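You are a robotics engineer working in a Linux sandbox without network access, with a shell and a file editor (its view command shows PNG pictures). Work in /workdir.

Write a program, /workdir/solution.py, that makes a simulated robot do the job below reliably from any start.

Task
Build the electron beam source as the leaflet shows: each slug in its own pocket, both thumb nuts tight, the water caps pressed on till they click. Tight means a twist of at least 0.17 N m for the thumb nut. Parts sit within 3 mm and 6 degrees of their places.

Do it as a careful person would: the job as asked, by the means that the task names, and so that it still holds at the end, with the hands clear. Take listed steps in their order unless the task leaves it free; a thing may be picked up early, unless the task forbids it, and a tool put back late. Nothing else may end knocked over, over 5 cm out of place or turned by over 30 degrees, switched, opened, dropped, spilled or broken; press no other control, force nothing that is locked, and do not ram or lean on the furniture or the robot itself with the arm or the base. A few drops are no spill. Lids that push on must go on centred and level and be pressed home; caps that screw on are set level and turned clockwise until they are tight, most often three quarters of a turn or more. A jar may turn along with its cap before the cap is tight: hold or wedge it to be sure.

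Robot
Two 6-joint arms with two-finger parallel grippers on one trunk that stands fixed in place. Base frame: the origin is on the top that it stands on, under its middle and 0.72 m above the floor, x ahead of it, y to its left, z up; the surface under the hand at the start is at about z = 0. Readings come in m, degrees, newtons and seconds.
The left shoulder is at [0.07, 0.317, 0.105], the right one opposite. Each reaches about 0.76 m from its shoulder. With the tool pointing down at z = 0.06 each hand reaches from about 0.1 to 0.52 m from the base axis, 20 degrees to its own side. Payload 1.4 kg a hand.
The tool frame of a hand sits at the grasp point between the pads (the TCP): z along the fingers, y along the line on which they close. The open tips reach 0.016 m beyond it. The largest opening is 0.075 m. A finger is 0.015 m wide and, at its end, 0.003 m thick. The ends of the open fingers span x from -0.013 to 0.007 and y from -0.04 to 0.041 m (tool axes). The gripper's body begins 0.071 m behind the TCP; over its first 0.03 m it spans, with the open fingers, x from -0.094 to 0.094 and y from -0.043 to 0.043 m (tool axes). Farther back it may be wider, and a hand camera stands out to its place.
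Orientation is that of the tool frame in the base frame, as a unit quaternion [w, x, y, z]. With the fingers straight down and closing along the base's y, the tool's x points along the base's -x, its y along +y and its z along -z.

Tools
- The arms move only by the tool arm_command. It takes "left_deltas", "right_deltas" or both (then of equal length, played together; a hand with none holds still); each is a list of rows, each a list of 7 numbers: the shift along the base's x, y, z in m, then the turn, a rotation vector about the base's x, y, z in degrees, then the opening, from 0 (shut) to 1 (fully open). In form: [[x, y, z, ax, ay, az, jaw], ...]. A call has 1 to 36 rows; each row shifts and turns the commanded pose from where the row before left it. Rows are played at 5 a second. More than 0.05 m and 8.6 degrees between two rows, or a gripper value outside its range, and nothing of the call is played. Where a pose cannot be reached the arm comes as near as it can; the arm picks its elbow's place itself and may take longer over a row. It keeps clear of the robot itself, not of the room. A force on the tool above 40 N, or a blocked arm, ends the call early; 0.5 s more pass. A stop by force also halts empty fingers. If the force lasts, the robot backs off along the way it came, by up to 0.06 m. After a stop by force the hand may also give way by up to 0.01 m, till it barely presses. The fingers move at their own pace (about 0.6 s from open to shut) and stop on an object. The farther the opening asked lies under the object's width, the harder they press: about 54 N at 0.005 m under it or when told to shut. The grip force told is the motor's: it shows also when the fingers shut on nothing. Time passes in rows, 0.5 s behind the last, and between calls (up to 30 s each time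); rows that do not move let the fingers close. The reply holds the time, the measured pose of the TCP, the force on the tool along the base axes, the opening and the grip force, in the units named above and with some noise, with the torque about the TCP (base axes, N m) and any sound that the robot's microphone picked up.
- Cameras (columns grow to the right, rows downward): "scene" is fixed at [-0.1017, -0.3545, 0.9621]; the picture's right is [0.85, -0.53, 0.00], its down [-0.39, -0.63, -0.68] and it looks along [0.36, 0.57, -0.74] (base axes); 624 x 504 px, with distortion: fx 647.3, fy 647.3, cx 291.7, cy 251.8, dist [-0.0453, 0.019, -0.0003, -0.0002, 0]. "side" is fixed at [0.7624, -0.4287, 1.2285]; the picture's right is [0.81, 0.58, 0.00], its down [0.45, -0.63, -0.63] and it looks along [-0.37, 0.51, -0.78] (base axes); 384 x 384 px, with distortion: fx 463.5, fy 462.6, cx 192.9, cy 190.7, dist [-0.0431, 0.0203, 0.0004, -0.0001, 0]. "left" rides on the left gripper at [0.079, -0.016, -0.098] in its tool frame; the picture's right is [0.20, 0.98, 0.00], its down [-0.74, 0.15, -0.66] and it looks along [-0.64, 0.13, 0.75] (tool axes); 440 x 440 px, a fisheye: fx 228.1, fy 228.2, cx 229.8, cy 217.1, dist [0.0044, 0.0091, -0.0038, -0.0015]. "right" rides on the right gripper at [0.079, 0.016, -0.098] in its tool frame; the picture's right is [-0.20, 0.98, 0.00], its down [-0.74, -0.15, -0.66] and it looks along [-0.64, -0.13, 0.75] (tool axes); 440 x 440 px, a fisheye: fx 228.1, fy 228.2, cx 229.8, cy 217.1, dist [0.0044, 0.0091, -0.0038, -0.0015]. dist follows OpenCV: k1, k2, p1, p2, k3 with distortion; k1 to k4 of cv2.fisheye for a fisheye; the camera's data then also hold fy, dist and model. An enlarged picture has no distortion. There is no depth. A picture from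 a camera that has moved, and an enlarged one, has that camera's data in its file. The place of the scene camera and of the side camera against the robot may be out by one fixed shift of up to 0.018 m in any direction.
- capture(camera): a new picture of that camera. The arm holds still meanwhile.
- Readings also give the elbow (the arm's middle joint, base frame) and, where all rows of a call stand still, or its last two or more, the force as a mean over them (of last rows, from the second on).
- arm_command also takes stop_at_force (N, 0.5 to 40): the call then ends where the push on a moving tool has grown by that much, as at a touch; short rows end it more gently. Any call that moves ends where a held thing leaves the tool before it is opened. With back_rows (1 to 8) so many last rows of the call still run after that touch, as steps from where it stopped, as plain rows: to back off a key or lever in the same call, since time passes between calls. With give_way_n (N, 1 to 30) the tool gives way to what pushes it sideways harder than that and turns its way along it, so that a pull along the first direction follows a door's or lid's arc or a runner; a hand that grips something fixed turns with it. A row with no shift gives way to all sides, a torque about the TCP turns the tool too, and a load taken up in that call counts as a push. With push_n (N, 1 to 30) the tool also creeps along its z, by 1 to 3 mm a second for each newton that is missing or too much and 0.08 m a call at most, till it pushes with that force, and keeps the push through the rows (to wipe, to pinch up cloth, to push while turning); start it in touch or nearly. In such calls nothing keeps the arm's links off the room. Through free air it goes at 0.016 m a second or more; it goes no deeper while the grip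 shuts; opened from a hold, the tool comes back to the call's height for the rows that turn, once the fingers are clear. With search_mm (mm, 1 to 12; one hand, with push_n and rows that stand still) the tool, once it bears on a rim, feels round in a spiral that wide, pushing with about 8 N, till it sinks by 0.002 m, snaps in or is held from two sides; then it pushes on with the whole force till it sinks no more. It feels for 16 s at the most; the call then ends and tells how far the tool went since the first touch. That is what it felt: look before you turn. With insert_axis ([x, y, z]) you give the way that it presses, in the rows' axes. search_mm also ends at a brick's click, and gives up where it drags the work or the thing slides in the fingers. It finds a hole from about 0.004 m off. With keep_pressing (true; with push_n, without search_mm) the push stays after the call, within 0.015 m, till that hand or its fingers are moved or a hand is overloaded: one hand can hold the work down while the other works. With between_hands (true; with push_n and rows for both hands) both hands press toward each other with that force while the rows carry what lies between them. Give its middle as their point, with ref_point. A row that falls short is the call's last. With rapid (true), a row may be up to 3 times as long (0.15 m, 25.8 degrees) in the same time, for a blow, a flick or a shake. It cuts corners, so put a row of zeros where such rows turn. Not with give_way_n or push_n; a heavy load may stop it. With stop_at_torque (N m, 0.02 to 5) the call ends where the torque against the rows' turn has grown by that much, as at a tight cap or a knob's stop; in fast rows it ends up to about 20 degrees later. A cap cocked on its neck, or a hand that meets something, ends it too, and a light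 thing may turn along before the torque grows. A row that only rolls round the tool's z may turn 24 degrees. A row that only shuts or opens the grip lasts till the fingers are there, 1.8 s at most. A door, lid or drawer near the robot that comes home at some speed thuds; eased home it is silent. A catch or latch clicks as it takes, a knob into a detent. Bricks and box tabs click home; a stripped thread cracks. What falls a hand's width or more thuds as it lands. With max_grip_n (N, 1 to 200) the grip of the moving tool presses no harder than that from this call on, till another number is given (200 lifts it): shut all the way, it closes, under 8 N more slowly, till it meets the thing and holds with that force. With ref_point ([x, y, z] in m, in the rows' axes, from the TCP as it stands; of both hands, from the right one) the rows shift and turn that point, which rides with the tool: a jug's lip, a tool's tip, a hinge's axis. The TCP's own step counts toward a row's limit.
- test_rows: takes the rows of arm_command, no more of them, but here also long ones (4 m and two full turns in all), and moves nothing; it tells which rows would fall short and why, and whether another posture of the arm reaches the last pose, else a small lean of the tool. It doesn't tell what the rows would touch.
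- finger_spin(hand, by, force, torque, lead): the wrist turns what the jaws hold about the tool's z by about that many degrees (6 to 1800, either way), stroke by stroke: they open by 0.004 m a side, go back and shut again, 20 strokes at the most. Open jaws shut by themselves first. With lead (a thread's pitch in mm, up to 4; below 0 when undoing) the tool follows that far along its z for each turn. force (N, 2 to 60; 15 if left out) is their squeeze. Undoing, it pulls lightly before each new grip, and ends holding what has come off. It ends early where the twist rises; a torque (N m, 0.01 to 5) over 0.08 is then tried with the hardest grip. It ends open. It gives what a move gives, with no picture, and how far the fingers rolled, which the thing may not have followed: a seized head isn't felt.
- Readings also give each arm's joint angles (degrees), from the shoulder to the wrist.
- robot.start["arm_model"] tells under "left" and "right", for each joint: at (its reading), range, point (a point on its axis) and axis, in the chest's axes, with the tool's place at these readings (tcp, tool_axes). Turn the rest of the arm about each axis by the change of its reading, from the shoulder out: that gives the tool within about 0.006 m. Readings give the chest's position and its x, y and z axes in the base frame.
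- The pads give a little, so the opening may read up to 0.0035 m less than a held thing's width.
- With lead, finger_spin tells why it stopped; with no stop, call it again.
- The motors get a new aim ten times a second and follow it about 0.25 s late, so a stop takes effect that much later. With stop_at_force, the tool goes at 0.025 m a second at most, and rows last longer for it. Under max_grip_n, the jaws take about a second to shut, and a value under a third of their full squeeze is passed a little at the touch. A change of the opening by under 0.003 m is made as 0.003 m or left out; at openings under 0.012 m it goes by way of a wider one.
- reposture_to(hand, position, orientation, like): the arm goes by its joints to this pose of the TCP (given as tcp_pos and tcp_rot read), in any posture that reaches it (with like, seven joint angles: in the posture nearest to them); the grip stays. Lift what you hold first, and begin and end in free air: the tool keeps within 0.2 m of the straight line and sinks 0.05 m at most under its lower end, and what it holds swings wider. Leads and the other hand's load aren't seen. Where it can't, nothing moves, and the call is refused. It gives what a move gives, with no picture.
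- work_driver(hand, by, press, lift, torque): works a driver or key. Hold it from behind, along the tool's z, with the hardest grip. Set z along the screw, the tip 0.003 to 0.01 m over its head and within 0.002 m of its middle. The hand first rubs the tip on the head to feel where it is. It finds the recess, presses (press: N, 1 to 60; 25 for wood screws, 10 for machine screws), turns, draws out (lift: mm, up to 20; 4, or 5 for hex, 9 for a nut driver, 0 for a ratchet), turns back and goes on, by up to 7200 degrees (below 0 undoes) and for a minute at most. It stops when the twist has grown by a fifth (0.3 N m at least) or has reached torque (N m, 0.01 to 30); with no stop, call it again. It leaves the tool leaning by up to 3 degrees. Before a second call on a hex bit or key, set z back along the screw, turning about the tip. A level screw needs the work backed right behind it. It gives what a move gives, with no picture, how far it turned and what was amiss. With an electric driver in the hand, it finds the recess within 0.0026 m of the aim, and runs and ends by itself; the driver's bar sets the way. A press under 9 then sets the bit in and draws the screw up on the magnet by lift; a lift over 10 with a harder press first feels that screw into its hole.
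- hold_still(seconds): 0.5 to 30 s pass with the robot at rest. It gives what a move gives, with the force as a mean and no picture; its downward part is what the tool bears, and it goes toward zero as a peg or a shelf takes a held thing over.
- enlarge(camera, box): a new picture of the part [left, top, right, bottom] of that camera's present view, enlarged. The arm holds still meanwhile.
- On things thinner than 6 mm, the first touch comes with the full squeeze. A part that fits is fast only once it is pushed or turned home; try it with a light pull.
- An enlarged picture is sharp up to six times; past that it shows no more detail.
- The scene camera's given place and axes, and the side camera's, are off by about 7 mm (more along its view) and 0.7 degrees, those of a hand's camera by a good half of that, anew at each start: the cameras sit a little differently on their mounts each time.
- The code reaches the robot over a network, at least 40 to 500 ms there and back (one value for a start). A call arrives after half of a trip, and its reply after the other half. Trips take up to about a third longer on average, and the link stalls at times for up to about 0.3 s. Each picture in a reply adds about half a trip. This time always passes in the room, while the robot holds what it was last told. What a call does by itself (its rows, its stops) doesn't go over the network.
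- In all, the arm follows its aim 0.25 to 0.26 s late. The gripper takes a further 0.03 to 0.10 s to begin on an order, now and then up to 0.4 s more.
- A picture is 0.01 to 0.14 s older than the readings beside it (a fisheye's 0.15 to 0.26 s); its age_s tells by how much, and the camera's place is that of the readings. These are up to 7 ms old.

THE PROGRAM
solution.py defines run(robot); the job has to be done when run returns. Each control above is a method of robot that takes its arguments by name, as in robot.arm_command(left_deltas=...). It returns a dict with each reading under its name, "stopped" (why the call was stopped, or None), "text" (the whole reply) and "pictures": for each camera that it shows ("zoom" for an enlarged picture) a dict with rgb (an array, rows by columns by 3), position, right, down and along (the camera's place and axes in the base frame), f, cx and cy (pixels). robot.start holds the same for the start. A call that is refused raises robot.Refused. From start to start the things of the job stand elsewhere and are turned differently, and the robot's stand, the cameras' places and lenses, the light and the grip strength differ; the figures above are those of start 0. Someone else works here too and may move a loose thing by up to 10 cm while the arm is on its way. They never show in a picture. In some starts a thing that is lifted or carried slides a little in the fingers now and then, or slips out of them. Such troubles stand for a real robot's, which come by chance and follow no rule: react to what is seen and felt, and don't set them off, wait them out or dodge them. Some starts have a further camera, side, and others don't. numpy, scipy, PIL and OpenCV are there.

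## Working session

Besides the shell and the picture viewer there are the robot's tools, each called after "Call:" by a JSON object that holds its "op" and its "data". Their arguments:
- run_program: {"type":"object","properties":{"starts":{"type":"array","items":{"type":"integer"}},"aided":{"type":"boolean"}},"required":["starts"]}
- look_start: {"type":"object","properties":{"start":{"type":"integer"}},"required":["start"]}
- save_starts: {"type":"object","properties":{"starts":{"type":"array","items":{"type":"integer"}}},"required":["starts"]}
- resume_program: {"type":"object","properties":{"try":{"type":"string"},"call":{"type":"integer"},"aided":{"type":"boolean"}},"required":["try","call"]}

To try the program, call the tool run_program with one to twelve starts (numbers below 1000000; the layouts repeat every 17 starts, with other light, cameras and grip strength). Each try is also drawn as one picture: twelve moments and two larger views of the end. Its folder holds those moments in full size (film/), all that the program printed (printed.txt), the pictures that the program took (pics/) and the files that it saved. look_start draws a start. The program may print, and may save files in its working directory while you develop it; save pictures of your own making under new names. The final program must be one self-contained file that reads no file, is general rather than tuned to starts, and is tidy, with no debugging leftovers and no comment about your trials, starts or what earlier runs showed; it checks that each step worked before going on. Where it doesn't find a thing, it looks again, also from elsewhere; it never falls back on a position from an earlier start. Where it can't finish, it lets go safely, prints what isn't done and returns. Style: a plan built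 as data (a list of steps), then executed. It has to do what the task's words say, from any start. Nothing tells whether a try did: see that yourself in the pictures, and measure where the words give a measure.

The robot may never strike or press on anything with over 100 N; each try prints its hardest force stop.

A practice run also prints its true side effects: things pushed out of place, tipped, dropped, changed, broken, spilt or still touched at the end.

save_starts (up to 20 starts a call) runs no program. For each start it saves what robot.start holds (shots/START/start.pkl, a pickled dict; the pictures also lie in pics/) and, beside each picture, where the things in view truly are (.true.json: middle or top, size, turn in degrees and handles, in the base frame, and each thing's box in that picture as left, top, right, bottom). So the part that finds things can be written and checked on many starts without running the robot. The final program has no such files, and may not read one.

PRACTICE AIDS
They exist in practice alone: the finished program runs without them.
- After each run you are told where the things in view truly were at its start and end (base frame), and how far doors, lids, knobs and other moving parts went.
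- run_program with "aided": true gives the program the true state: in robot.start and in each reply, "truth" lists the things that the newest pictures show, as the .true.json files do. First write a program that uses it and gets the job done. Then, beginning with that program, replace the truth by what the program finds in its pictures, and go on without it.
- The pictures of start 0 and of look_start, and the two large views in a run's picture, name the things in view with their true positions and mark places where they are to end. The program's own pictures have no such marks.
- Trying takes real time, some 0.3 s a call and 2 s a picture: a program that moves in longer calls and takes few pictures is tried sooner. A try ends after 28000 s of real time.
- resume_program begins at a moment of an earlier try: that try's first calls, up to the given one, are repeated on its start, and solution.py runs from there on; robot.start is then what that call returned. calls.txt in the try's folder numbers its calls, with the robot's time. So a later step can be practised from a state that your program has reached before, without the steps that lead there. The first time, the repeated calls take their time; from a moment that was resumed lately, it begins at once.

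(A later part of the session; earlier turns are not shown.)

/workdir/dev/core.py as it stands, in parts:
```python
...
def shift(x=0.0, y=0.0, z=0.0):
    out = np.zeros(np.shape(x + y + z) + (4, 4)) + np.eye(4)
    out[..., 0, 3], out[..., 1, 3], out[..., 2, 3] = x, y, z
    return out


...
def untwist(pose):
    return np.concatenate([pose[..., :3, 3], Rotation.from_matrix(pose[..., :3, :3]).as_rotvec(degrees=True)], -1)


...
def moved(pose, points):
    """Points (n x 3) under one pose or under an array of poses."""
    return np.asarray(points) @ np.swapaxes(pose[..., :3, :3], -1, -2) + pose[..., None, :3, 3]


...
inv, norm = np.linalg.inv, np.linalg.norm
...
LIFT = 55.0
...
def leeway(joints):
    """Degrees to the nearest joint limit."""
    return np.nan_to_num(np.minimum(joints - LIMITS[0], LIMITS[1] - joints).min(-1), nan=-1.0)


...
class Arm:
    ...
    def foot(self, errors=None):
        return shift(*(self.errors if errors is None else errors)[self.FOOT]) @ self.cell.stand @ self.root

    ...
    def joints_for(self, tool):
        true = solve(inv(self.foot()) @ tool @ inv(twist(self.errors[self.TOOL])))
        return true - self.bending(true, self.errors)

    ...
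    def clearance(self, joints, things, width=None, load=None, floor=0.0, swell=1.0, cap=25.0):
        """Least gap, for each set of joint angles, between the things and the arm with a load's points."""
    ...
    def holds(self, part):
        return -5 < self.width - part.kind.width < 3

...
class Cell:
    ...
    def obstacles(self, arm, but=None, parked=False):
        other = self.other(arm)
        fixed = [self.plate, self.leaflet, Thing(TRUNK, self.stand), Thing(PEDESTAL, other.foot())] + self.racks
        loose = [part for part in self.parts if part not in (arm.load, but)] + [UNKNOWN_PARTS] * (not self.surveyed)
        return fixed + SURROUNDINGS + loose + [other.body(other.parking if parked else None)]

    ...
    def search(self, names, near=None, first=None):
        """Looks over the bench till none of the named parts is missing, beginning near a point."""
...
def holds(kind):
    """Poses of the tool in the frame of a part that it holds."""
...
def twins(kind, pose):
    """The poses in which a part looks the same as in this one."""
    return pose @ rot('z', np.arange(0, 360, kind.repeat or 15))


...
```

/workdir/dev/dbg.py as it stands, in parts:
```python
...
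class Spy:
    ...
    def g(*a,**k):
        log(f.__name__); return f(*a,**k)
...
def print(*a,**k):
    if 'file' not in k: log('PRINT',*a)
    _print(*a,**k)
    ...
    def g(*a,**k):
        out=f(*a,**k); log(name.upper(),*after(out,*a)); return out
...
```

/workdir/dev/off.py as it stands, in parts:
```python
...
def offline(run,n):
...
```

```bash
cd /workdir; cat src/g_skills.py src/h_plan.py src/i_run.py
```

```text
# ----------------------------------------------------------------------------------------- skills

def widest_opening(arm, part, tool, wider):
    """The first of the openings at which the fingers stay clear of the part's neighbours."""
    joints, things = arm.joints_for(tool)[None], arm.cell.obstacles(arm, part)
    gaps = np.nan_to_num([arm.clearance(joints, things, part.kind.width + extra, cap=6)[0] for extra in wider])
    return part.kind.width + next(extra for extra, gap in zip(wider, gaps) if gap > min(1.5, max(gaps) - 0.2))


def take(leg):
    """Looks at the part from close by, grips it and lifts it."""
    arm, part, cell = leg.arm, leg.part, leg.arm.cell
    arm.jaw = min(part.kind.width + 30, STROKE)
    arm.travel(arm.joints_for(shift(z=LIFT) @ leg.start @ leg.hold))
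    part.pose = leg.start
    cell.confirm(arm, part)
    if norm(part.pose[:2, 3] - leg.start[:2, 3]) > 10:
        raise Trouble(f'the {part.name} has been moved')
    arm.jaw = widest_opening(arm, part, part.pose @ leg.hold, (22, 18, 14, 10, 8, 6))
    above = shift(z=(part.corners[:, 2].max() - (part.pose @ leg.hold)[2, 3] + FINGERTIP + 5).clip(10, 30))
    arm.insist(arm.reach(above @ part.pose @ leg.hold, rest=2))
    cell.confirm(arm, part)
    grip = part.pose @ leg.hold
    arm.settle(above @ grip, 0.8)
    arm.insist(arm.reach(grip, 5.0, stop_at_force=14))
    arm.settle(grip, 0.6)
    arm.set_jaw(0)
    arm.mind(part)
    arm.load, arm.held, part.seated = part, inv(arm.tool) @ part.pose, False
    arm.held[1, 3] = inv(leg.hold)[1, 3]
    arm.insist(arm.rise(LIFT, 12))


def inspect_load(arm):
    """Measures how the part sits in the fingers."""
    part = arm.load
    view = arm.look_at(moved(arm.tool @ arm.held, part.shape.corners), 14)
    axes = np.kron(np.eye(2), arm.held[:3, :3])
    free = 0.5 if part.shape is not CROSS else 4
    fits = []
    for doubt in (1, 3, 6):
        prior = axes.T @ spread(doubt, 0.4, doubt, 0.7, 3 * doubt, 1 + free) @ axes
        fits.append(fit(part.shape, part.pose, prior, view, part, tries=1 + doubt))
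        if fits[-1].score > 0.7:
            break
    found = max(fits, key=lambda option: option.score)
    if found.score < 0.55:
        raise Trouble(f'the {part.name} does not show in the fingers')
    arm.held, part.pose = inv(arm.tool) @ found.pose, found.pose


def line_up(arm, pose, sight):
    """Brings the held part to a pose in free air."""
    if sight:
        arm.look_at_plate()
    before = arm.held
    inspect_load(arm)
    slip = step_between(before, arm.held)
    if norm(slip[:3]) > 7 or norm(slip[3:]) > 9:
        raise Trouble(f'the {arm.load.name} has slid in the fingers')
    arm.settle(pose @ inv(arm.held))


def gap_under(arm, pose):
    return (arm.tool @ arm.held)[2, 3] - pose[2, 3]


def lower(arm, pose, force):
    """Lowers the held part toward a pose till it bears; tells how far above that it came to rest."""
    arm.reach(shift(z=-3) @ pose @ inv(arm.held), 4.0, rest=2, stop_at_force=force)
    arm.mind(arm.load)
    return gap_under(arm, pose)


def feel_in(arm, pose):
    """Feels round for the hole with a part that bears on a rim, and pushes it in."""
    arm.send([], 5, push_n=10, search_mm=4, insert_axis=[0, 0, -1])
    arm.aim = arm.reading
    arm.mind(arm.load)
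    return gap_under(arm, pose)


def let_go(arm, lift):
    """Opens the fingers round the part and draws the hand up."""
    part = arm.load
    part.pose = arm.tool @ arm.held
    arm.slide(step_between(arm.aim, arm.reading) * [0, 0, 1, 0, 0, 0], rest=0)
    arm.load = None
    arm.set_jaw(widest_opening(arm, part, arm.tool, (10, 8, 6)))
    arm.insist(arm.rise(lift))


def set_down(arm, pose):
    """Leaves the held part on the bench."""
    part = arm.load
    arm.travel(arm.joints_for(shift(z=LIFT) @ pose @ inv(arm.held)))
    line_up(arm, shift(z=8) @ pose, sight=False)
    lower(arm, shift(z=-2) @ pose, 8.0)
    let_go(arm, LIFT)
    part.pose = pose if tilt(pose) > 45 else shift(*pose[:2, 3]) @ rot('z', heading(pose[:, 0]))
    arm.cell.confirm(arm, part)


def candidates(cell, step):
    """The parts that would do for a step."""
    held = [arm.load for arm in cell.arms if arm.load]
    if not held and step.part in cell.missing():
        cell.search([step.part])
    parts = held or [part for part in cell.parts if part.name == step.part and not part.seated]
    if not parts:
        raise Trouble(f'no {step.part} is found')
    for part in parts:
        if not part.ends_known:
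            cell.tell_ends(part)
    return parts


def fetch(cell, step):
    """Gets a part into a hand that can bring it to the step's seat, by way of berths if need be."""
    for _ in range(5):
        leg = choose_leg(cell, candidates(cell, step), step)
        if not leg.arm.load:
            cell.attempt = cell.call(leg.arm), leg.start @ leg.hold
            take(leg)
        cell.attempt = leg.arm, leg.end @ leg.hold
        if leg.final:
            return leg.arm, leg.part, leg.end
        set_down(leg.arm, leg.end)
    raise Trouble(f'the {step.part} gets no nearer to its place')


def insert(arm, step, seat):
    """Lines the held part up just over where it can first touch, and lowers it in."""
    arm.travel(arm.joints_for(shift(z=step.lift) @ seat @ inv(arm.held)))
    for height in (step.depth + 4, step.depth + 2):
        line_up(arm, shift(z=height) @ seat, sight=True)
    gap = lower(arm, seat, 8.0)
    if gap > step.proud + 2.5:
        gap = feel_in(arm, seat)
    if gap > step.proud + 2.5:
        raise Trouble(f'the {arm.load.name} stops {gap - step.proud:.0f} mm short')


def locate(arm, part, seat):
    """Measures how a part sits at its seat, and tells whether it shows there."""
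    part.pose = seat
    arm.look_at_plate()
    view = arm.look_at(moved(seat, part.shape.corners * [1, 1, 1.3]), 14)
    fits = []
    for doubt in (1, 3):
        fits.append(fit(part.shape, seat, spread_at(seat, 1.2 * doubt, 2 * doubt, 2 * doubt, 2 * doubt), view, part, 1 + doubt))
        if fits[-1].score > 0.75:
            break
    found = max(fits, key=lambda option: option.score)
    part.pose = found.pose if found.score > 0.55 else seat
    return found.score > 0.55


def misfit(part, seat):
    """How far a part is from its seat, in mm and in degrees."""
    turn = untwist(inv(seat) @ part.pose)[3:]
    return norm(part.middle - moved(seat, [part.shape.middle])[0]), norm(turn if part.kind.repeat else turn[:2])


def verify(arm, part, seat):
    """Checks that a part sits at its seat; if it seems not to, it is looked at again from elsewhere."""
    for again in (False, True):
        shows = locate(arm.cell.go_close(part) if again else arm, part, seat)
        off, askew = misfit(part, seat)
        part.seated = shows and off < 2.4 and askew < 4.7
        if part.seated:
            part.pose = seat
            return
    if not shows:
        arm.cell.parts.remove(part)
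        raise Trouble(f'the {part.name} does not show at its place')
    raise Trouble(f'the {part.name} sits {off:.0f} mm and {askew:.0f} degrees off')


def place(cell, step):
    """Puts a part in its place."""
    arm, part, seat = fetch(cell, step)
    insert(arm, step, seat)
    let_go(arm, step.lift)
    verify(arm, part, seat)


def press_on(cell, step):
    """Sets a cap on its nipple and pushes harder, bit by bit, till it clicks."""
    arm, part, seat = fetch(cell, step)
    cell.sounds = ''
    insert(arm, step, seat)
    for _ in range(14):
        if 'snap' in cell.sounds or arm.push > 33 or gap_under(arm, seat) < -5 or not arm.slide(np.r_[0, 0, -2.5, 0, 0, 0], rest=2):
            break
    let_go(arm, step.lift)
    if 'snap' not in cell.sounds:
        part.pose = seat
        raise Trouble(f'the {part.name} does not click')
    verify(arm, part, seat)


def nut_grips(seat, turns, heights):
    """Poses of the tool over a nut, turned clockwise by the turns."""
    return shift(z=5 + FINGERTIP + heights) @ seat @ rot('z', -turns) @ DOWN


def free_stroke(arm, part, seat):
    """The turns, in steps of a row, through which a hand can swing round a nut."""
    turns = np.arange(-360, 361, 12)
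    joints = arm.joints_for(nut_grips(seat, turns, 0))
    free = (leeway(joints) > 4) & (leeway(arm.joints_for(nut_grips(seat, turns, 30))) > 2)
    if free.any():
        free[free] = arm.clearance(joints[free], arm.cell.obstacles(arm, part, True), 40, swell=1.1, cap=6) > 0.5
    return max((run[free[np.searchsorted(turns, run)]] for run in np.split(turns, np.flatnonzero(np.diff(free)) + 1)), key=len)[:19]


def pull_tight(arm, grips, idle):
    """Turns on step by step, and tells whether the twist has got well over what is asked."""
    readings, twists, k = arm.reading_for(grips), [0.0], 0
    while k + 3 < len(readings):
        stride = 1 if max(twists[-3:]) > 0.6 * TIGHT else 3
        arm.slide(step_between(readings[k], readings[k + stride]), rest=2)
        twists.append(arm.torque - idle)
        k += stride
        if min(twists[-2:]) > 1.8 * TIGHT or twists[-1] > 2.4 * TIGHT or (np.array(twists) > 1.45 * TIGHT).sum() > 5:
            return True
    return False


def tighten(cell, step):
    """Runs a nut down its stud stroke by stroke, feeling for the twist near the end, and pulls it tight."""
    seat = step.seat
    part = min(cell.parts, key=lambda part: norm(part.pose[:3, 3] - seat[:3, 3]) + 1000 * (part.name != step.part))
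    arm, stroke = max(((arm, free_stroke(arm, part, seat)) for arm in cell.arms), key=lambda pair: len(pair[1]))
    if len(stroke) < 5:
        raise Trouble('there is no room to turn the nut')
    cell.call(arm).jaw = part.kind.width + 12
    arm.travel(arm.joints_for(nut_grips(seat, stroke[0], 30)))
    if not locate(arm, part, part.pose) or norm(part.pose[:2, 3] - seat[:2, 3]) > 4:
        raise Trouble('the nut does not show on its stud')
    height, torques = part.pose[2, 3] - seat[2, 3], [0.05]
    arm.settle(nut_grips(seat, stroke[0], 20), 0.8)
    arm.insist(arm.reach(nut_grips(seat, stroke[0], max(height, 0)), 5.0, stop_at_force=14))

    def turned():
        return stroke.mean() + heading((inv(nut_grips(seat, stroke.mean(), 0)) @ arm.tool)[:, 0])

    while height > -3:
        part.pose = shift(z=max(height, 0)) @ seat
        arm.settle(nut_grips(part.pose, stroke[0], 0), 1.0)
        arm.set_jaw(0)
        arm.mind(part)
        if height > 1.3 and torques[-1] < np.median(torques) + 0.7 * TIGHT:
            arm.trace(nut_grips(part.pose, stroke, -THREAD * (stroke - stroke[0]) / 360)[:-1])
            torques.append(arm.torque)
        elif pull_tight(arm, nut_grips(part.pose, np.arange(turned(), stroke[-1], 3.0), 0), np.median(torques[:6])):
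            break
        height -= THREAD * (turned() - stroke[0]) / 360
        arm.set_jaw(part.kind.width + 12)
        back = np.linspace(turned(), stroke[0], 2 + int(abs(turned() - stroke[0]) / 18))
        arm.insist(arm.trace(nut_grips(seat, back, max(height, 0))))
    else:
        raise Trouble('the nut does not get tight')
    arm.set_jaw(part.kind.width + 12)
    arm.insist(arm.rise(25))
    verify(arm, part, seat)


# ------------------------------------------------------------------------------------------- plan

@dataclass(frozen=True, eq=False)
class Step:
    skill: Callable
    part: str
    seat: np.ndarray       # the part's pose when the step is done
    depth: float = 0.0     # how far it goes down from where it can first touch
    proud: float = 0.0     # how much of that is left when it has merely been set on
    slant: float = 35.0    # how far the hand may lean meanwhile

    @property
    def lift(self):
        return max(self.depth + 15, LIFT - self.seat[2, 3])


SLUG_POCKETS = {'green': (1, 1), 'yellow': (1, -1), 'white': (-1, -1), 'orange': (-1, 1)}
PLAN = [
    *[Step(place, 'liner', shift(*POCKETS[pocket], 43.1), 8.6) for pocket in SLUG_POCKETS.values()],
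    *[Step(place, f'{colour} slug', shift(*POCKETS[pocket], 47), 13.3) for colour, pocket in SLUG_POCKETS.items()],
    Step(place, 'cross', shift(15, 0, 42), 18.3),
    *[Step(place, 'pole piece', shift(*slot, 12), 14.5) for slot in SLOTS.values()],
    *[Step(place, 'insulator', shift(*stud, 12), 44) for stud in STUDS.values()],
    Step(place, 'emitter', shift(-93, 0, 30) @ rot('z', 90), 26),
    *[step for stud in STUDS.values() for step in (Step(place, 'nut', shift(*stud, 50.1), 6, slant=12),
                                                   Step(tighten, 'nut', shift(*stud, 44)))],
    Step(press_on, 'blue cap', shift(*NIPPLES[1], 39.8), 17.2, proud=4, slant=60),
    Step(press_on, 'red cap', shift(*NIPPLES[-1], 39.8), 17.2, proud=4, slant=60)]
KIT = [step.part for step in PLAN if step.skill is not tighten]


def prepare(robot):
    cell = Cell(robot, KIT)
    cell.place_cameras()
    for arm in cell.arms:
        cell.calibrate(arm)
        cell.find_leaflet(arm)
        cell.park(arm)
    cell.search(cell.kit)
    cell.surveyed = True
    return cell


def recover(cell):
    """Gets the hands up and clear after a trouble, and finds out what they still hold."""
    for arm in cell.arms:
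        if arm.load and not arm.holds(arm.load):
            part, arm.load = arm.load, None
            cell.parts.remove(part)
            arm.jaw = 50
            arm.rise(max(0.0, 110 - arm.tool[2, 3]))
            cell.search([part.name], (arm.tool @ arm.held)[:3, 3], arm)
            continue
        if not arm.load and arm.width < 60:
            arm.set_jaw(arm.width + 8)
        if arm.tool[2, 3] < 105:
            arm.aim = arm.reading
            arm.rise(110 - arm.tool[2, 3])
        if arm.load:
            inspect_load(arm)


def carry_out(cell, step):
    for tries in range(10):
        try:
            if tries:
                recover(cell)
            return step.skill(cell, step)
        except Trouble as trouble:
            print(f'{step.part}: {trouble}')
            cell.shunned += [cell.attempt] if cell.attempt else []
        finally:
            cell.attempt = None
    raise Trouble('too many tries')
```

```bash
cd /workdir; sed -n 92,126p src/d_arm.py; echo ------; cat dev/dbg.py; echo ------; cat dev/x7.py dev/x8.py dev/off.py dev/mk.py
```

```text
        self.aim, self.jaw = self.reading, self.width
        self.stated_mount = self.mount = inv(self.reading) @ self.camera.reading

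    # What is known of the arm

    def note(self, reply):
        w, x, y, z = reply[self.side + '_tcp_rot']
        reading = shift(*1000 * np.array(reply[self.side + '_tcp_pos']))
        reading[:3, :3] = Rotation.from_quat([x, y, z, w]).as_matrix()
        self.width, self.reply = 1000 * reply[self.side + '_width'], reply
        self.cell.sounds += f' {reply["heard"]}' if reply.get('heard') else ''
        self.note_pose(reading)

    def note_pose(self, reading):
        joints = solve(inv(self.root) @ reading)
        if self.joints is not None:
            kept = np.ones(24)
            kept[self.PLAY] = np.exp(-np.abs(joints - self.joints) / 8)
            self.errors, self.cover = self.errors * kept, self.cover * np.outer(kept, kept)
            self.cover[self.PLAY, self.PLAY] += np.diag(self.PLAY_SIZE ** 2 * (1 - kept[self.PLAY] ** 2))
        self.reading, self.joints = reading, joints

    def bending(self, joints, errors):
        """True minus read joint angles."""
        fore = np.radians(joints[..., 1] + joints[..., 2])
        levers = np.stack([np.sin(np.radians(joints[..., 1])), np.sin(fore) - 1,
                           np.sin(fore + np.radians(joints[..., 3]))], -1)
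        out = np.zeros_like(joints) + errors[self.OFFSETS] + errors[self.PLAY]
        out[..., 1:4] += errors[self.SAG] * np.cumsum(levers[..., ::-1], -1)[..., ::-1]
        return out

    def foot(self, errors=None):
        return shift(*(self.errors if errors is None else errors)[self.FOOT]) @ self.cell.stand @ self.root

    def frames(self, joints, errors=None):
------
import pickle, time, sys, traceback
np.set_printoptions(linewidth=200,suppress=True,precision=1)
LOG=[]; LOGF=open('log.txt','w'); T0=time.process_time(); STATE={'n':0,'truth':None,'time':0}
def log(*a): print(f'[{STATE["n"]} t{STATE["time"]:.0f}]',*a,file=LOGF,flush=True)
KEYS=('stopped','text','time','truth','pictures')
class Spy:
    def __init__(s,r): s.r=r; s.start=r.start; s.Refused=r.Refused
    def __getattr__(s,name):
        def call(**k):
            out=getattr(s.r,name)(**k); STATE['n']+=1
            if out.get('truth'): STATE['truth']=out['truth']
            STATE['time']=out.get('time',STATE['time'])
            if out.get('stopped'): log('STOP',name,out['stopped'][:110])
            extra={k:v for k,v in out.items() if k not in KEYS and not k.startswith(('left','right','chest','enlarged'))}
            if name!='enlarge' and (extra or any(w in out['text'].lower() for w in('sound','heard','click','thud','crack','short'))): log('TEXT',extra,' | '.join(l for l in out['text'].split('\n') if not l.startswith(('left','right','chest','time','stopped')))[:300])
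            return out
        return call
_fit=fit
SHAPES={id(v):k for k,v in list(globals().items()) if isinstance(v,Shape)}
def fit(shape,start,prior,v,but=None,tries=2):
    f=_fit(shape,start,prior,v,but,tries); who=sys._getframe(1).f_code.co_name
    if who in('examine','sight'): who=sys._getframe(2).f_code.co_name
    if who!='sightings':
        name=SHAPES.get(id(shape),'?')
        log(' fit',who,name,f'{f.score:.2f} sh{f.share:.2f}',step_between(start,f.pose),'at',f.pose[:3,3])
        LOG.append(dict(n=STATE['n'],who=who,shape=name,start=start,prior=prior,pose=f.pose,score=f.score,jpg=cv2.imencode('.png',v.rgb)[1],f=v.f,cx=v.centre[0]+.4,cy=v.centre[1]+.4,camera=v.camera,truth=STATE['truth'],
            screens=[('balls',s.middles,s.radii) if isinstance(s,Balls) else (SHAPES.get(id(s.shape),'hand'),s.pose) for s in v.screens if s is not but],arm=getattr(v,'arm',None)))
    return f
_view=Arm.view
def view(self,box):
    v=_view(self,box); v.arm=dict(side=self.side,width=self.width,joints=self.joints,tool=self.tool,errors=self.errors,mount=self.mount,stand=self.cell.stand); return v
Arm.view=view
def traced(f):
    def g(*a,**k):
        log(f.__name__); return f(*a,**k)
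    return g
_choose=choose_leg
def choose_leg(cell,parts,step):
    l=_choose(cell,parts,step); log('LEG',step.part,l.arm.side,'cost',round(l.cost),'hold',round(np.degrees(np.arccos(-l.hold[2,2]))),'from',l.start[:3,3],'to',l.end[:3,3],'j',l.arm.joints_for(l.start@l.hold).round(),l.arm.joints_for(l.end@l.hold).round()); return l
_print=print
def print(*a,**k):
    if 'file' not in k: log('PRINT',*a)
    _print(*a,**k)
def finish():
    _print('cpu',round(time.process_time()-T0),'calls',STATE['n']); pickle.dump(LOG,open('d.pkl','wb'))
def save_state(cell,tag):
    A=[{k:v for k,v in vars(a).items() if k not in('cell','robot','camera','load','reply')}|{'load':cell.parts.index(a.load) if a.load else None,'reply':{k:v for k,v in a.reply.items() if k!='pictures'}} for a in cell.arms]
    S=dict(arms=A,stand=cell.stand,posts=[(p.camera.name,p.lens) for p in cell.posts],racks=[r.pose for r in cell.racks],leaflet=cell.leaflet.pose,parts=[(p.kind.name,p.pose,p.name,p.seated,p.ends_known) for p in cell.parts],n=STATE['n'],start=STATE['start'])
    pickle.dump(S,open(f'state_{STATE["n"]}.pkl','wb')); log('STATE',tag,STATE['n'])
def load_state(robot,path):
    S=pickle.load(open(path,'rb')); r=Spy(robot); r.start=STATE['start']=S['start']; STATE['n']=S['n']; cell=Cell(r,KIT)
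    cell.stand=S['stand']; cell.posts=[Post(cell,Camera(r,n),l) for n,l in S['posts']]; cell.racks=[Thing(RACK,p) for p in S['racks']]; cell.leaflet=Thing(LEAFLET,S['leaflet']); cell.surveyed=True
    for k,pose,name,seated,known in S['parts']:
        p=Part(KINDS[k],pose,name.split()[0] if len(KINDS[k].colours)>1 else (KINDS[k].colours or [None])[0]); p.seated,p.ends_known=seated,known; cell.parts.append(p)
    for a,d in zip(cell.arms,S['arms']):
        vars(a).update(d); a.load=None if d['load'] is None else cell.parts[d['load']]
    return cell
def begin(robot):
    STATE['start']={k:v for k,v in robot.start.items() if k!='truth'}; cell=prepare(Spy(robot)); print('missing',dict(cell.missing()),'leaflet',untwist(cell.leaflet.pose)); return cell
def tr(name): return [(t['centre'],t['yaw'],t['tilt']) for t in STATE['truth'] or [] if name in t['name']]

def wrap(name,after):
    f=globals()[name]
    def g(*a,**k):
        out=f(*a,**k); log(name.upper(),*after(out,*a)); return out
    globals()[name]=g
wrap('lower',lambda o,arm,*a:(arm.load.name,round(o,1),arm.push))
wrap('feel_in',lambda o,arm,*a:(arm.load.name,round(o,1)))
wrap('locate',lambda o,arm,part,seat:(part.name,o,untwist(inv(seat)@part.pose)))
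wrap('take',lambda o,leg:(leg.part.name,round(leg.arm.width,1),leg.arm.reply[leg.arm.side+'_grasp_force']))
_send=Arm.send
def send(self,*a,**k):
    out=_send(self,*a,**k); who=[sys._getframe(i).f_code.co_name for i in (1,2)]
    if who[1]=='pull_tight': STATE.setdefault('tw',[]).append(self.torque)
    if who[1]=='press_on': log('PUSH',self.push,round(gap_under(self,shift(z=39.8)),1),round(self.width,1),self.reply.get('heard'))
    if who==['trace','tighten'] and self.jaw==0: log('STROKE',self.torque,round(self.width,1),self.tool[:3,3])
    return out
Arm.send=send
wrap('pull_tight',lambda o,arm,g,idle:(o,idle,STATE.pop('tw',None),round(arm.width,1),tr('nut')))
_recover=recover
def recover(cell):
    for arm in cell.arms:
        if arm.load and not arm.holds(arm.load): print('LOST',arm.load.name,(arm.tool@arm.held)[:3,3]); STATE['lost']=arm.load.kind.name.split()[0]
    save_state(cell,'recover'); _recover(cell)
------
def run(robot):
    try:
        cell=begin(robot)
        for k in range(len(PLAN)): save_state(cell,k); carry_out(cell,PLAN[k])
        for arm in cell.arms: cell.park(arm)
        print('all done')
    except Trouble as e: print('gave up',e)
    finally: finish()
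def run(robot):
    try:
        cell=load_state(robot,'/workdir/runs/020_start0/state_604.pkl'); cell.shunned=[]
        for k in range(14,len(PLAN)): save_state(cell,k); carry_out(cell,PLAN[k])
        for arm in cell.arms: cell.park(arm)
        print('all done')
    except Trouble as e: print('gave up',e)
    finally: finish()
from dv import *
import io,builtins
def offline(run,n):
    class R: Refused=KeyError
    S=pickle.load(open(f'/workdir/runs/{run}/state_{n}.pkl','rb')); r=R(); r.start=S['start']; cell=Cell(r,KIT)
    cell.stand=S['stand']; cell.posts=[Post(cell,Camera(r,n),l) for n,l in S['posts']]; cell.racks=[Thing(RACK,p) for p in S['racks']]; cell.leaflet=Thing(LEAFLET,S['leaflet']); cell.surveyed=True
    for k,pose,name,seated,known in S['parts']:
        p=Part(KINDS[k],pose,name.split()[0] if len(KINDS[k].colours)>1 else (KINDS[k].colours or [None])[0]); p.seated,p.ends_known=seated,known; cell.parts.append(p)
    for a,d in zip(cell.arms,S['arms']):
        vars(a).update(d); a.load=None if d['load'] is None else cell.parts[d['load']]
    return cell
import sys,glob,os
os.chdir(os.path.dirname(os.path.abspath(__file__)))
src=''.join(open(f).read() for f in sorted(glob.glob('../src/[a-z]_*.py')))
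open('core.py','w').write(src)
if len(sys.argv)>1:
    open('../solution.py','w').write(src+''.join('\n\n'+open(a).read() for a in sys.argv[1:] if a!='final'))
```

```bash
cd /workdir; cat dev/t4.py; echo -----; cat dev/t7.py; echo ----; cat dev/lg.py dev/st.py dev/sf.py dev/dv.py; ls runs; df -h /workdir | tail -1
```

```text
from dv import *
NAMES={'crucible liner':('liner',None),'copper slug':('slug','orange'),'alumina slug':('slug','white'),'nitride slug':('slug','yellow'),'chromia slug':('slug','green'),'divider cross':('cross',None),'pole piece':('pole piece',None),'ceramic insulator':('insulator',None),'emitter block':('emitter',None),'thumb nut':('nut',None)}
def fake_cell(i):
    st,T,O=shot(i)
    class R: start=st
    c=Cell(R,KIT); c.stand=shift(*-O); c.leaflet=Thing(LEAFLET,shift(205))
    for t in T:
        k,col=NAMES[t['name']]; p=np.array(t['centre'])*1000-O
        yaw=t['yaw']+90*(k=='pole piece')
        c.add(Part(KINDS[k],shift(p[0],p[1],5*(k=='pole piece'))@rot('z',yaw),col))
    c.surveyed=True; c.racks=[Thing(RACK,shift(110,-215))]
    for a in c.arms:
        swing, out = grid(np.arange(-20, 61, 10), [160, 200, 240]).T
        s = solve(rot('z', swing if a.side == 'left' else -swing) @ shift(out, 0, 150) @ rot('y', -5) @ DOWN)
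        a.parking=s[np.argmax(np.where(a.clearance(s,c.obstacles(a)[:-1])>22,swing-out/4,-1e9))]; a.joints=a.parking
    return c
if __name__=='__main__':
  for i in map(int,sys.argv[1:]):
    c=fake_cell(i); t=time.time(); out=[]; rng=np.random.default_rng(i)
    for step in PLAN:
        if 'cap' in step.part: c.parts.append(Part(KINDS['cap'],shift(rng.uniform(-150,-50),rng.uniform(150,300)*np.sign(step.seat[1,3]))@rot('z',rng.uniform(0,360))@lying(KINDS['cap']),step.part.split()[0]))
        s=''
        for k in range(5):
            parts=[p for p in c.parts if p.name==step.part and not p.seated]
            if not parts: s='none'; break
            try: leg=choose_leg(c,parts,step)
            except Trouble: s+='FAIL'+str([(p.middle[:2]-c.stand[:2,3]).round() for p in parts]); break
            s+=f'{leg.arm.side[0]}{np.degrees(np.arccos(-leg.hold[2,2])):.0f}'+(f'({leg.cost:.0f})' if k==0 else '')
            leg.part.pose=leg.end if leg.final or tilt(leg.end)>45 else shift(*leg.end[:2,3])@rot('z',heading(leg.end[:,0]))
            if leg.final: leg.part.seated=True; break
            s+='>'
        out.append(step.part.split()[-1][:3]+':'+s)
    print(i,round(time.time()-t),' '.join(out),flush=True)
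-----
from t4 import *
import core
for r,i in (('008_start1',1),('008_start5',5),('008_start0',0),('008_start11',11)):
    c=fake_cell(i); c.parts=[]; c.racks=[]; c.surveyed=False; V,T,O=load(r); tiles=[v for v in V if v.tag=='tile']; t=time.time(); c.leaflet=Thing(LEAFLET,{1:shift(224,-42)@rot('z',3.4),5:shift(230,-114)@rot('z',-3.4),0:shift(202,93)@rot('z',3),11:shift(216,23)@rot('z',4)}[i])
    for v in tiles: v.camera=shift(z=2)@v.camera
    cells = grid(np.arange(*BENCH[0], 10), np.arange(*BENCH[1], 10), [8]); cells=cells[PLATE.distance(cells)>3]
    class F:
        def view(s,b): s.v=tiles[b]; s.v.screens=s.v.screens[:2]+c.screens(); return s.v
        def look_at(s,p): return s.v
    for k in range(len(tiles)): c.detect(F(),k,cells)
    print(dict(c.missing()),round(time.time()-t),[(p.name,round(min(norm(t['p']-p.middle) for t in T),1) if 'cap' not in p.name else p.middle.round()) for p in c.parts])
----
import sys,re
run,a,b=sys.argv[1],int(sys.argv[2]),int(sys.argv[3]); skip=sys.argv[4:] 
for l in open(f'/workdir/runs/{run}/log.txt'):
    m=re.match(r'\[(\d+) t\d+\] +(.*)',l)
    if m and a<=int(m[1])<=b and "TEXT {'stopped" not in l and not any(s in l for s in skip):
        print(m[1],re.sub(r' +',' ',re.sub(r'; the commanded.*|stopped in |arm_command |: the force on the tool changed by as much as was asked','',m[2]))[:190])
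import sys,re,glob,numpy as np,collections
num=lambda s:np.array([float(x) for x in s.split()])
loc=collections.defaultdict(list); low=collections.defaultdict(list); grips=[]; takes=collections.Counter()
for f in sorted(glob.glob(f'/workdir/runs/{sys.argv[1]}_start*/log.txt'),key=lambda f:int(re.search(r'start(\d+)',f)[1])):
    r=re.search(r'start(\d+)',f)[1]; out=[]; g=[]
    for l in open(f):
        n=re.match(r'\[(\d+)',l); n=n and n[1]
        if m:=re.search(r'fit inspect_load (\w+) (\S+) \S+ \[(.*?)\]',l):
            v=num(m[3])
            if np.linalg.norm(v[:3])>3 or np.linalg.norm(v[3:5])>3: out.append(f'{n}:slid {m[1]} {m[2]} {v.round().astype(int).tolist()}')
        if m:=re.search(r'LOCATE (.*) (True|False) \[(.*?)\]',l):
            v=num(m[3]); loc[m[1].split()[-1]].append((np.linalg.norm(v[:3]),np.linalg.norm(v[3:5])))
        if m:=re.search(r'LOWER (.*) (\S+) (\S+)$',l):
            if float(m[2])>3: out.append(f'{n}:low {m[1].split()[-1]} {m[2]}')
        if m:=re.search(r'FEEL_IN (.*) (\S+)$',l): out.append(f'feel {m[2]}')
        if m:=re.search(r'TAKE (.*) (\S+) (\S+)$',l): g.append(float(m[3])); takes[m[1].split()[-1]]+=1
        if m:=re.search(r'PUSH (\S+) (\S+) \S+ snap',l): out.append(f'snap{m[1]}@{m[2]}')
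        if m:=re.search(r"PULL_TIGHT True (\S+) \[(.*?)\]",l): out.append(f'tight{float(m[1]):.2f}/{m[2].split(", ")[-1]}')
        if m:=re.search(r"heard: (\w+)",l):
            if m[1]!='snap': out.append(f'{n}:{m[1]}')
    print(r,'grip',round(np.median(g)) if g else 0,'; '.join(out))
print(dict(takes))
for k,v in loc.items(): v=np.array(v); print(k,len(v),'off',np.sort(v[:,0])[-3:].round(1),'tilt',np.sort(v[:,1])[-4:].round(1))
from dv import *
L=loadfits(sys.argv[1]); a,b=int(sys.argv[2]),int(sys.argv[3]); showfits([d for d in L if a<=d['n']<=b and (len(sys.argv)<5 or d['who'] in sys.argv[4:] or d['shape'] in sys.argv[4:])][:16])
from core import *
import pickle,json,time,sys,os
np.set_printoptions(linewidth=200,suppress=True,precision=2)
def camera_of(p,O=(0,0,0)): return frame(p['right'],p['down'],p['along'],np.array(p['position'])*1000-O)
def draw(view,shape,pose,s=1.5,im=None,col=(0,255,0),gamma=.75):
    if im is None: im=cv2.resize((255*(view.rgb[...,::-1]/255.)**gamma).astype(np.uint8),None,fx=s,fy=s,interpolation=cv2.INTER_CUBIC)
    if shape is None: return im
    e,_=view.edges_of(shape,pose)
    for a in (view.project(moved(pose,e[:,:3]))+.5)*s-.5:
        cv2.circle(im,(int(a[0]*16),int(a[1]*16)),10,col,-1,cv2.LINE_AA,4)
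    return im
def sheet(ims,n=3,name='a'):
    h=max(i.shape[0] for i in ims); w=max(i.shape[1] for i in ims)
    ims=[cv2.copyMakeBorder(i,0,h-i.shape[0],0,w-i.shape[1],0) for i in ims]
    while len(ims)%n: ims.append(ims[0]*0)
    cv2.imwrite(f'/workdir/pics/{name}.png',np.vstack([np.hstack(ims[i:i+n]) for i in range(0,len(ims),n)]))
def bundle(build,par,items,free,widths=(2,2,1.5,1.5,1,1,.8,.8),psig=2.0,offset=False):
    """items: [views,pose,prior,start,arg]"""
    par=dict(par); p0=dict(par); n=len(free)+2; off=np.zeros(2)
    for w in widths:
        H=np.zeros((n+6*len(items),)*2); b=np.zeros(len(H)); sc=[]
        for i,k in enumerate(free): H[i,i]+=1/psig**2; b[i]+=(p0[k]-par[k])/psig**2
        H[n-2,n-2]+=1 if offset else 1e9; H[n-1,n-1]+=1 if offset else 1e9
        cache={}
        for j,it in enumerate(items):
            views,pose,prior,start,arg=it; ix=np.r_[np.arange(n),n+6*j+np.arange(6)]
            for v in views:
                a=v.arg if hasattr(v,'arg') else arg
                if a not in cache: cache[a]=[build(par,a)]+[build({**par,k:par[k]+1e-3},a) for k in free]
                S=cache[a]; eye=moved(inv(pose),[v.eye])[0]
                E=[np.vstack([p.edges(eye) for p in s.pieces]) for s in S]
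                m=~S[0].hides(E[0][:,:3]+E[0][:,6:],eye)&v.sees(moved(pose,E[0][:,:3]))
                if m.sum()<5: continue
                u,nn,J=v.trace(pose,E[0][m]); scale=v.f/norm(moved(pose,E[0][m,:3])-v.eye,axis=1)
                Jp=[]
                for e in E[1:]:
                    d=((v.project(moved(pose,e[m,:3]))-u)*nn).sum(1)/1e-3 if len(e)==len(m) else 0*scale
                    Jp.append(np.where(np.abs(d)<10*scale,d,0))
                J=np.c_[np.array(Jp).T,nn,np.einsum('ni,nij->nj',nn,J)]
                ww=w*max(1,np.median(scale)/4)
                o,s=v.peaks(u,nn,ww); bel=s*np.exp(-.5*(o/ww)**2); sc.append(bel.max(1).mean()); bel/=bel.sum(1,keepdims=True)+.15
                H[np.ix_(ix,ix)]+=J.T@(J*bel.sum(1)[:,None])/ww**2; b[ix]+=J.T@(bel*o).sum(1)/ww**2
            s_=slice(n+6*j,n+6*j+6); H[s_,s_]+=inv(prior); b[s_]-=inv(prior)@untwist(inv(start)@pose)
        x=np.linalg.solve(H,b)
        for i,k in enumerate(free): par[k]+=x[i]
        off+=x[n-2:n]
        for j,it in enumerate(items):
            it[1]=it[1]@twist(x[n+6*j:n+6*j+6])
            for v in it[0]: v.centre=v.centre+x[n-2:n]
    sd=np.sqrt(np.diag(inv(H)))
    print('score',round(np.mean(sc),3),'off',off,' '.join(f'{k}={par[k]:.2f}({sd[i]:.2f})' for i,k in enumerate(free)))
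    return par
def oproj(p,c):
    m=p.get('model'); fy=p.get('fy',p['f'])
    if m=='fisheye':
        r=np.hypot(c[...,0],c[...,1])+1e-12; th=np.arctan2(r,c[...,2]); k=p['dist']
        s=th*(1+k[0]*th**2+k[1]*th**4+k[2]*th**6+k[3]*th**8)/r; x,y=c[...,0]*s,c[...,1]*s
    else:
        x,y=c[...,0]/c[...,2],c[...,1]/c[...,2]
        if m=='radial':
            k=p['dist']; r2=x*x+y*y; s=1+k[0]*r2+k[1]*r2**2+k[4]*r2**3
            x,y=x*s+2*k[2]*x*y+k[3]*(r2+2*x*x), y*s+k[2]*(r2+2*y*y)+2*k[3]*x*y
    return np.stack([p['f']*x+p['cx'],fy*y+p['cy']],-1)
def fake(p,f=None,c=None,size=None):
    f=f or p['f']; size=size or p['rgb'].shape[1::-1]; c=(p['cx'],p['cy']) if c is None else c
    x,y=np.meshgrid(np.arange(size[0])+.5,np.arange(size[1])+.5); u=(oproj(p,np.dstack([(x-c[0])/f,(y-c[1])/f,1+0*x]))-.5).astype(np.float32)
    return dict(rgb=cv2.remap(p['rgb'],u,None,cv2.INTER_CUBIC),f=f,cx=c[0],cy=c[1],**{k:p[k] for k in('position','right','down','along')})
def shot(i):
    st=pickle.load(open(f'/workdir/shots/{i}/start.pkl','rb')); T={}
    for cam in st['pictures']:
        for t in json.load(open(f'/workdir/shots/{i}/pics/000_{cam}.true.json'))['things']: T[tuple(t['centre'])]=t
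    T=list(T.values()); pole=max([t['centre'] for t in T if t['name']=='pole piece'],key=lambda c:c[1])
    return st,T,np.array([pole[0]*1000-110,pole[1]*1000+180,0])
def load(run):
    i=int(run.split('start')[1])%17; st,T,O=shot(i); L=pickle.load(open(f'/workdir/runs/{run}/d.pkl','rb')); V=[]
    for d in L:
        sc=[Balls(*b) for b in d['screens']]+[Thing(PLATE,shift()),Thing(TRUNK,shift(*-O))]
        if d.get('hand'): sc.append(Thing(hand_shape(d['hand'][0],round(d['hand'][1])),d['hand'][2]))
        v=View(d,d['camera'],sc); v.tag=d['tag']; v.d=d; V.append(v)
    for t in T: t['p']=np.array(t['centre'])*1000-O
    return V,T,O
import core
def loadfits(run):
    L=pickle.load(open(f'/workdir/runs/{run}/d.pkl','rb'))
    for d in L:
        sc=[Balls(*s[1:]) if s[0]=='balls' else Thing(hand_shape(d['arm']['side'],round(d['arm']['width'])) if s[0]=='hand' else getattr(core,s[0]),s[1]) for s in d['screens']]
        d['get']=lambda d=d,sc=sc: View({**d,'rgb':cv2.imdecode(d['jpg'],1)},d['camera'],sc)
    return L
def showfits(ds,n=4,size=380,name='a'):
    ims=[]
    for d in ds:
        v=d['get'](); im=draw(v,getattr(core,d['shape'],None),d['pose'],size/v.size[0]); cv2.putText(im,f"{d['n']} {d['who']} {d['score']:.2f}",(4,14),0,.5,(0,0,255),1); ims.append(im)
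    sheet(ims,n,name)
002_start0
003_start0
004_start0
005_start0
006_start0
007_start1
007_start2
007_start4
008_start0
008_start1
008_start11
008_start5
009_start1
010_start1
011_start1
011_start5
012_start1
013_start1
014_start1
015_start1
016_start1
017_start1
018_start1
019_start1
020_start0
020_start1
020_start11
020_start6
021_start0
022_start1
022_start10
022_start11
022_start12
022_start2
022_start3
022_start4
022_start5
022_start6
022_start7
022_start8
022_start9
/dev/vda        252G  4.5G   77G   6% /
```

```bash
cd /workdir; ls shots; ls runs/022_start3 | head -50; cd dev; python - <<'E'
import cv2,numpy as np
ims=[cv2.imread(f'/workdir/shots/{i}/pics/000_scene.png') for i in (3,4,6,11)]
cv2.imwrite('/workdir/pics/a.png',np.vstack([np.hstack(ims[:2]),np.hstack(ims[2:])]))
E
```

```text
0
1
10
11
12
13
14
15
16
2
3
4
5
6
7
8
9
calls.txt
d.pkl
film
film.png
log.txt
pics
printed.txt
solution.py
state_110.pkl
state_141.pkl
state_146.pkl
state_185.pkl
state_213.pkl
state_247.pkl
state_249.pkl
state_251.pkl
state_252.pkl
state_253.pkl
state_76.pkl
```

View /workdir/pics/a.png

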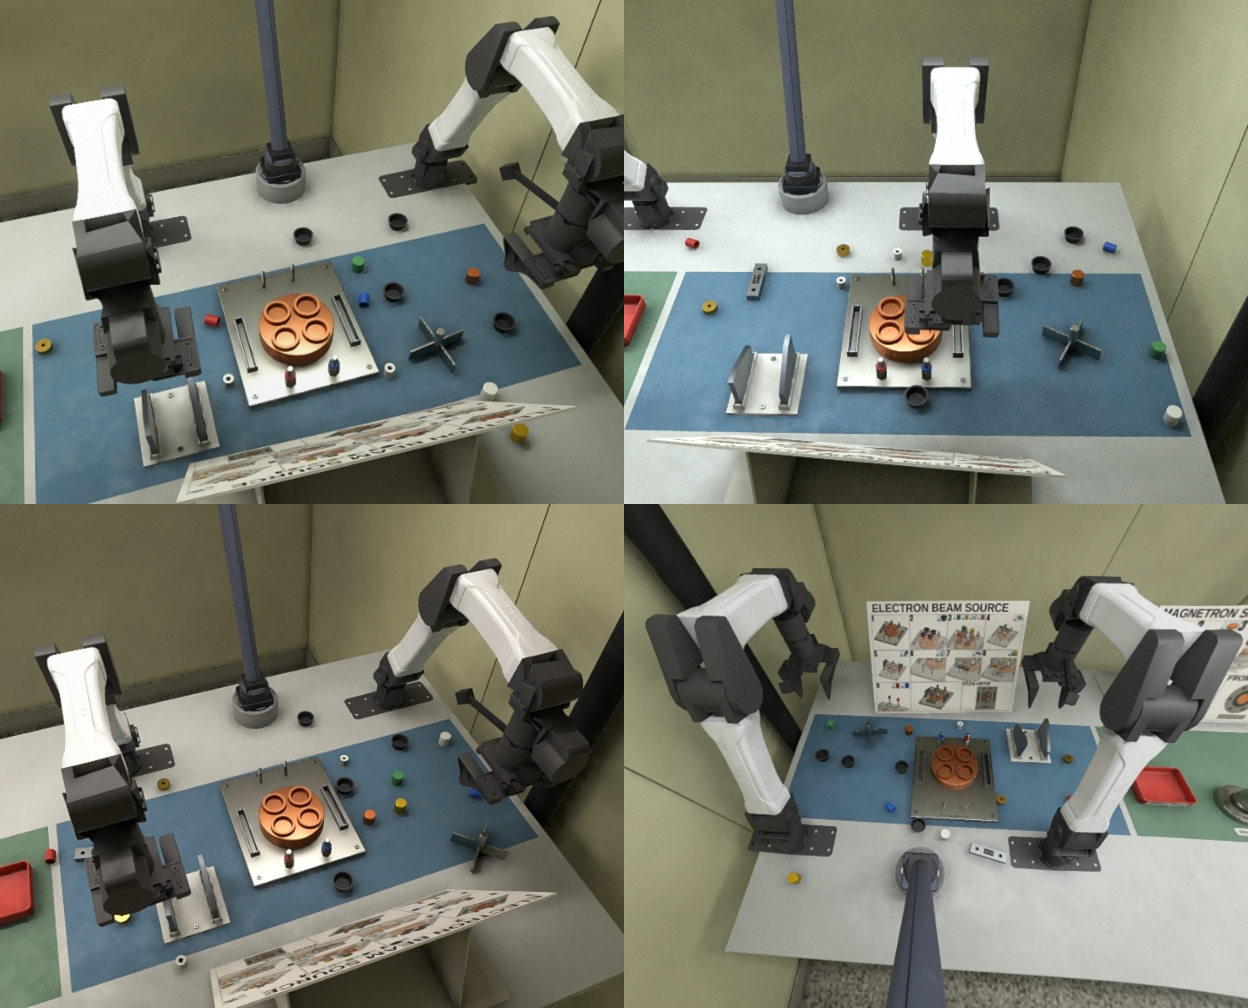

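```bash
cd /workdir/dev; python mk.py; cat > t12.py <<'E'
from off import *
import glob,re
def why(cell,part,taking=True,steepest=50):
    grips=holds(part.kind); poses=twins(part.kind,part.pose)
    for arm in cell.arms:
        tools=(poses[:,None]@grips).reshape(-1,4,4); low,high=arm.joints_for(tools),arm.joints_for(shift(z=LIFT)@tools)
        slant=np.degrees(np.arccos(-tools[:,2,2].clip(-1,1)))
        a=leeway(low)>2.5; b=a&(leeway(high)>2.5); c=b&(slant<steepest)&(np.abs(tools[:,2,1])<.25)
        print(arm.side,'foot-rel',moved(inv(arm.foot()),[part.middle])[0].round(),'low',a.sum(),'high',b.sum(),'slant',c.sum(), 'minslant',slant[b].min() if b.any() else None)
        if c.any():
            things=cell.obstacles(arm,part,parked=True)
            for nm,J,sw in (('low',low,1.1),('high',high,1.0)):
                G=np.array([arm.clearance(J[c],[t],part.kind.width+6,swell=sw,cap=20) for t in things]); g=G.min(0); k=g.argmax()
                t=things[G[:,k].argmin()]; print('  ',nm,'best gap',g.max().round(1),'slant',slant[c][k].round(),J[c][k].round(),'vs',getattr(t,'name',things.index(t)))
if __name__=='__main__':
  for run,name in (('022_start3','yellow slug'),('022_start4','white slug'),('022_start6','red cap'),('022_start11','yellow slug')):
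    n=max(int(re.search(r'state_(\d+)',f)[1]) for f in glob.glob(f'/workdir/runs/{run}/state_*'))
    cell=offline(run,n); part=[p for p in cell.parts if p.name==name][0]
    print(run,n,part.pose[:3,3].round(),part.pose[:3,2].round(2),'leaflet',untwist(cell.leaflet.pose).round(),'stand',cell.stand[:2,3].round()); why(cell,part)
E
python t12.py
```

```text
022_start3 253 [269. 266.   0.] [0. 0. 1.] leaflet [193.   7.   0.   0.   0.  -2.] stand [-348.   89.]
left foot-rel [ 552. -110.   13.] low 57 high 49 slant 2 minslant 29.999999999999993
   low best gap -2.4 slant 30.0 [-12.  50.  55.  43.   4.   6.] vs 1
   high best gap 2.8 slant 30.0 [-11.  52.  39.  57.  -4.  -8.] vs 1
right foot-rel [546. 489.  16.] low 21 high 19 slant 0 minslant 68.0
022_start4 236 [167. 402.   0.] [0. 0. 1.] leaflet [221. -27.   0.   0.   0.  -4.] stand [-344. -260.]
left foot-rel [453. 327.  16.] low 60 high 53 slant 4 minslant 29.999999999999993
   low best gap 0.6 slant 30.0 [37. 49. 58. 43. -3. -3.] vs 6
   high best gap 2.6 slant 30.0 [37. 51. 42. 57. -3. -3.] vs 6
right foot-rel [437. 926.  18.] low 0 high 0 slant 0 minslant None
022_start6 830 [ -48. -434.    9.] [-1.    0.1  -0.01] leaflet [230.  -0.   0.   0.   0.  -0.] stand [-301.   29.]
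left foot-rel [ 179. -755.   12.] low 8 high 8 slant 0 minslant 74.99912622643168
right foot-rel [ 173. -156.   11.] low 89 high 72 slant 7 minslant 0.7670027333368519
   low best gap -5.6 slant 39.0 [-58. -23. 151.  25.  29.  43.] vs 7
   high best gap 20.0 slant 39.0 [-58. -28. 140.  40.  29.  43.] vs 0
022_start11 354 [-270.  339.    0.] [0.   0.01 1.  ] leaflet [216.  27.   0.   0.   0.   4.] stand [-252.   75.]
left foot-rel [-73. -34.  14.] low 142 high 75 slant 11 minslant 0.6291662771872092
   low best gap 13.8 slant 19.0 [-122.  -14.  145.   69.   -7.   30.] vs 0
   high best gap 15.9 slant 19.0 [-130.  -16.  134.   84.   -5.   24.] vs 0
right foot-rel [-71. 559.  15.] low 56 high 49 slant 3 minslant 29.40767970670336
   low best gap -33.0 slant 29.0 [97. 51. 54. 48.  4.  0.] vs 3
   high best gap -37.4 slant 29.0 [ 98.  55.  34.  64.  -4. -14.] vs 26
```

```bash
cd /workdir/dev; python lg.py 022_start6 760 900 " fit" | head -60; tail -5 ../runs/022_start6/printed.txt
```

```text
768 STOP row 7 (left hand)
768 LOWER blue cap 13.4 -0.1
769 STOP row 5 (left hand): it sank and bears again, or is held from two sides
769 TEXT {'the left tool went since the first touch': [-0.0006, -0.0003, -0.0124], 'row 5 (left hand)': 'it sank and bears again, or is held from two sides
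769 FEEL_IN blue cap 0.4
770 PUSH 3.4 -0.6 16.5 None
771 PUSH 4.2 -0.8 16.5 None
772 PUSH 4.8 -1.1 16.5 None
773 PUSH 5.2 -1.4 16.5 None
774 PUSH 10.7 -1.9 16.5 None
775 PUSH 16.4 -2.1 16.5 None
776 PUSH 21.7 -2.6 16.5 None
777 PUSH 21.9 -3.0 16.5 None
778 PUSH 26.0 -3.3 16.5 None
779 PUSH 27.8 -6.1 16.5 None
782 PRINT blue cap: the blue cap does not click
782 STATE recover 782
785 LEG blue cap left cost 21 hold 10 from [100. 35. 39.8] to [100. 35. 39.8] j [-42. 39. 64. 65. -1. -3.] [-42. 39. 64. 65. -1. -3.]
795 TAKE blue cap 16.5 53.1
806 STOP row 8 (left hand)
806 LOWER blue cap 0.2 3.1
807 PUSH 7.2 -0.3 16.5 None
808 PUSH 10.7 -0.7 16.5 None
809 PUSH 13.3 -1.4 16.5 None
810 PUSH 16.2 -2.0 16.5 None
811 PUSH 18.3 -2.6 16.5 None
812 TEXT {'heard': 'snap'} heard: snap
812 PUSH 20.9 -4.0 16.5 snap
817 LOCATE blue cap True [ 0.4 0.1 0.1 0.2 -0.9 -0. ]
817 STATE 19 817
821 PRINT red cap: no way is found to bring the red cap to its place
821 STATE recover 821
824 PRINT red cap: no way is found to bring the red cap to its place
824 STATE recover 824
826 PRINT red cap: no way is found to bring the red cap to its place
826 STATE recover 826
828 PRINT red cap: no way is found to bring the red cap to its place
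828 STATE recover 828
829 PRINT red cap: no way is found to bring the red cap to its place
829 STATE recover 829
830 PRINT red cap: no way is found to bring the red cap to its place
830 STATE recover 830
830 PRINT red cap: no way is found to bring the red cap to its place
830 STATE recover 830
830 PRINT red cap: no way is found to bring the red cap to its place
830 STATE recover 830
830 PRINT red cap: no way is found to bring the red cap to its place
830 STATE recover 830
830 PRINT red cap: no way is found to bring the red cap to its place
830 PRINT gave up too many tries
red cap: no way is found to bring the red cap to its place
red cap: no way is found to bring the red cap to its place
red cap: no way is found to bring the red cap to its place
gave up too many tries
cpu 102 calls 830
```

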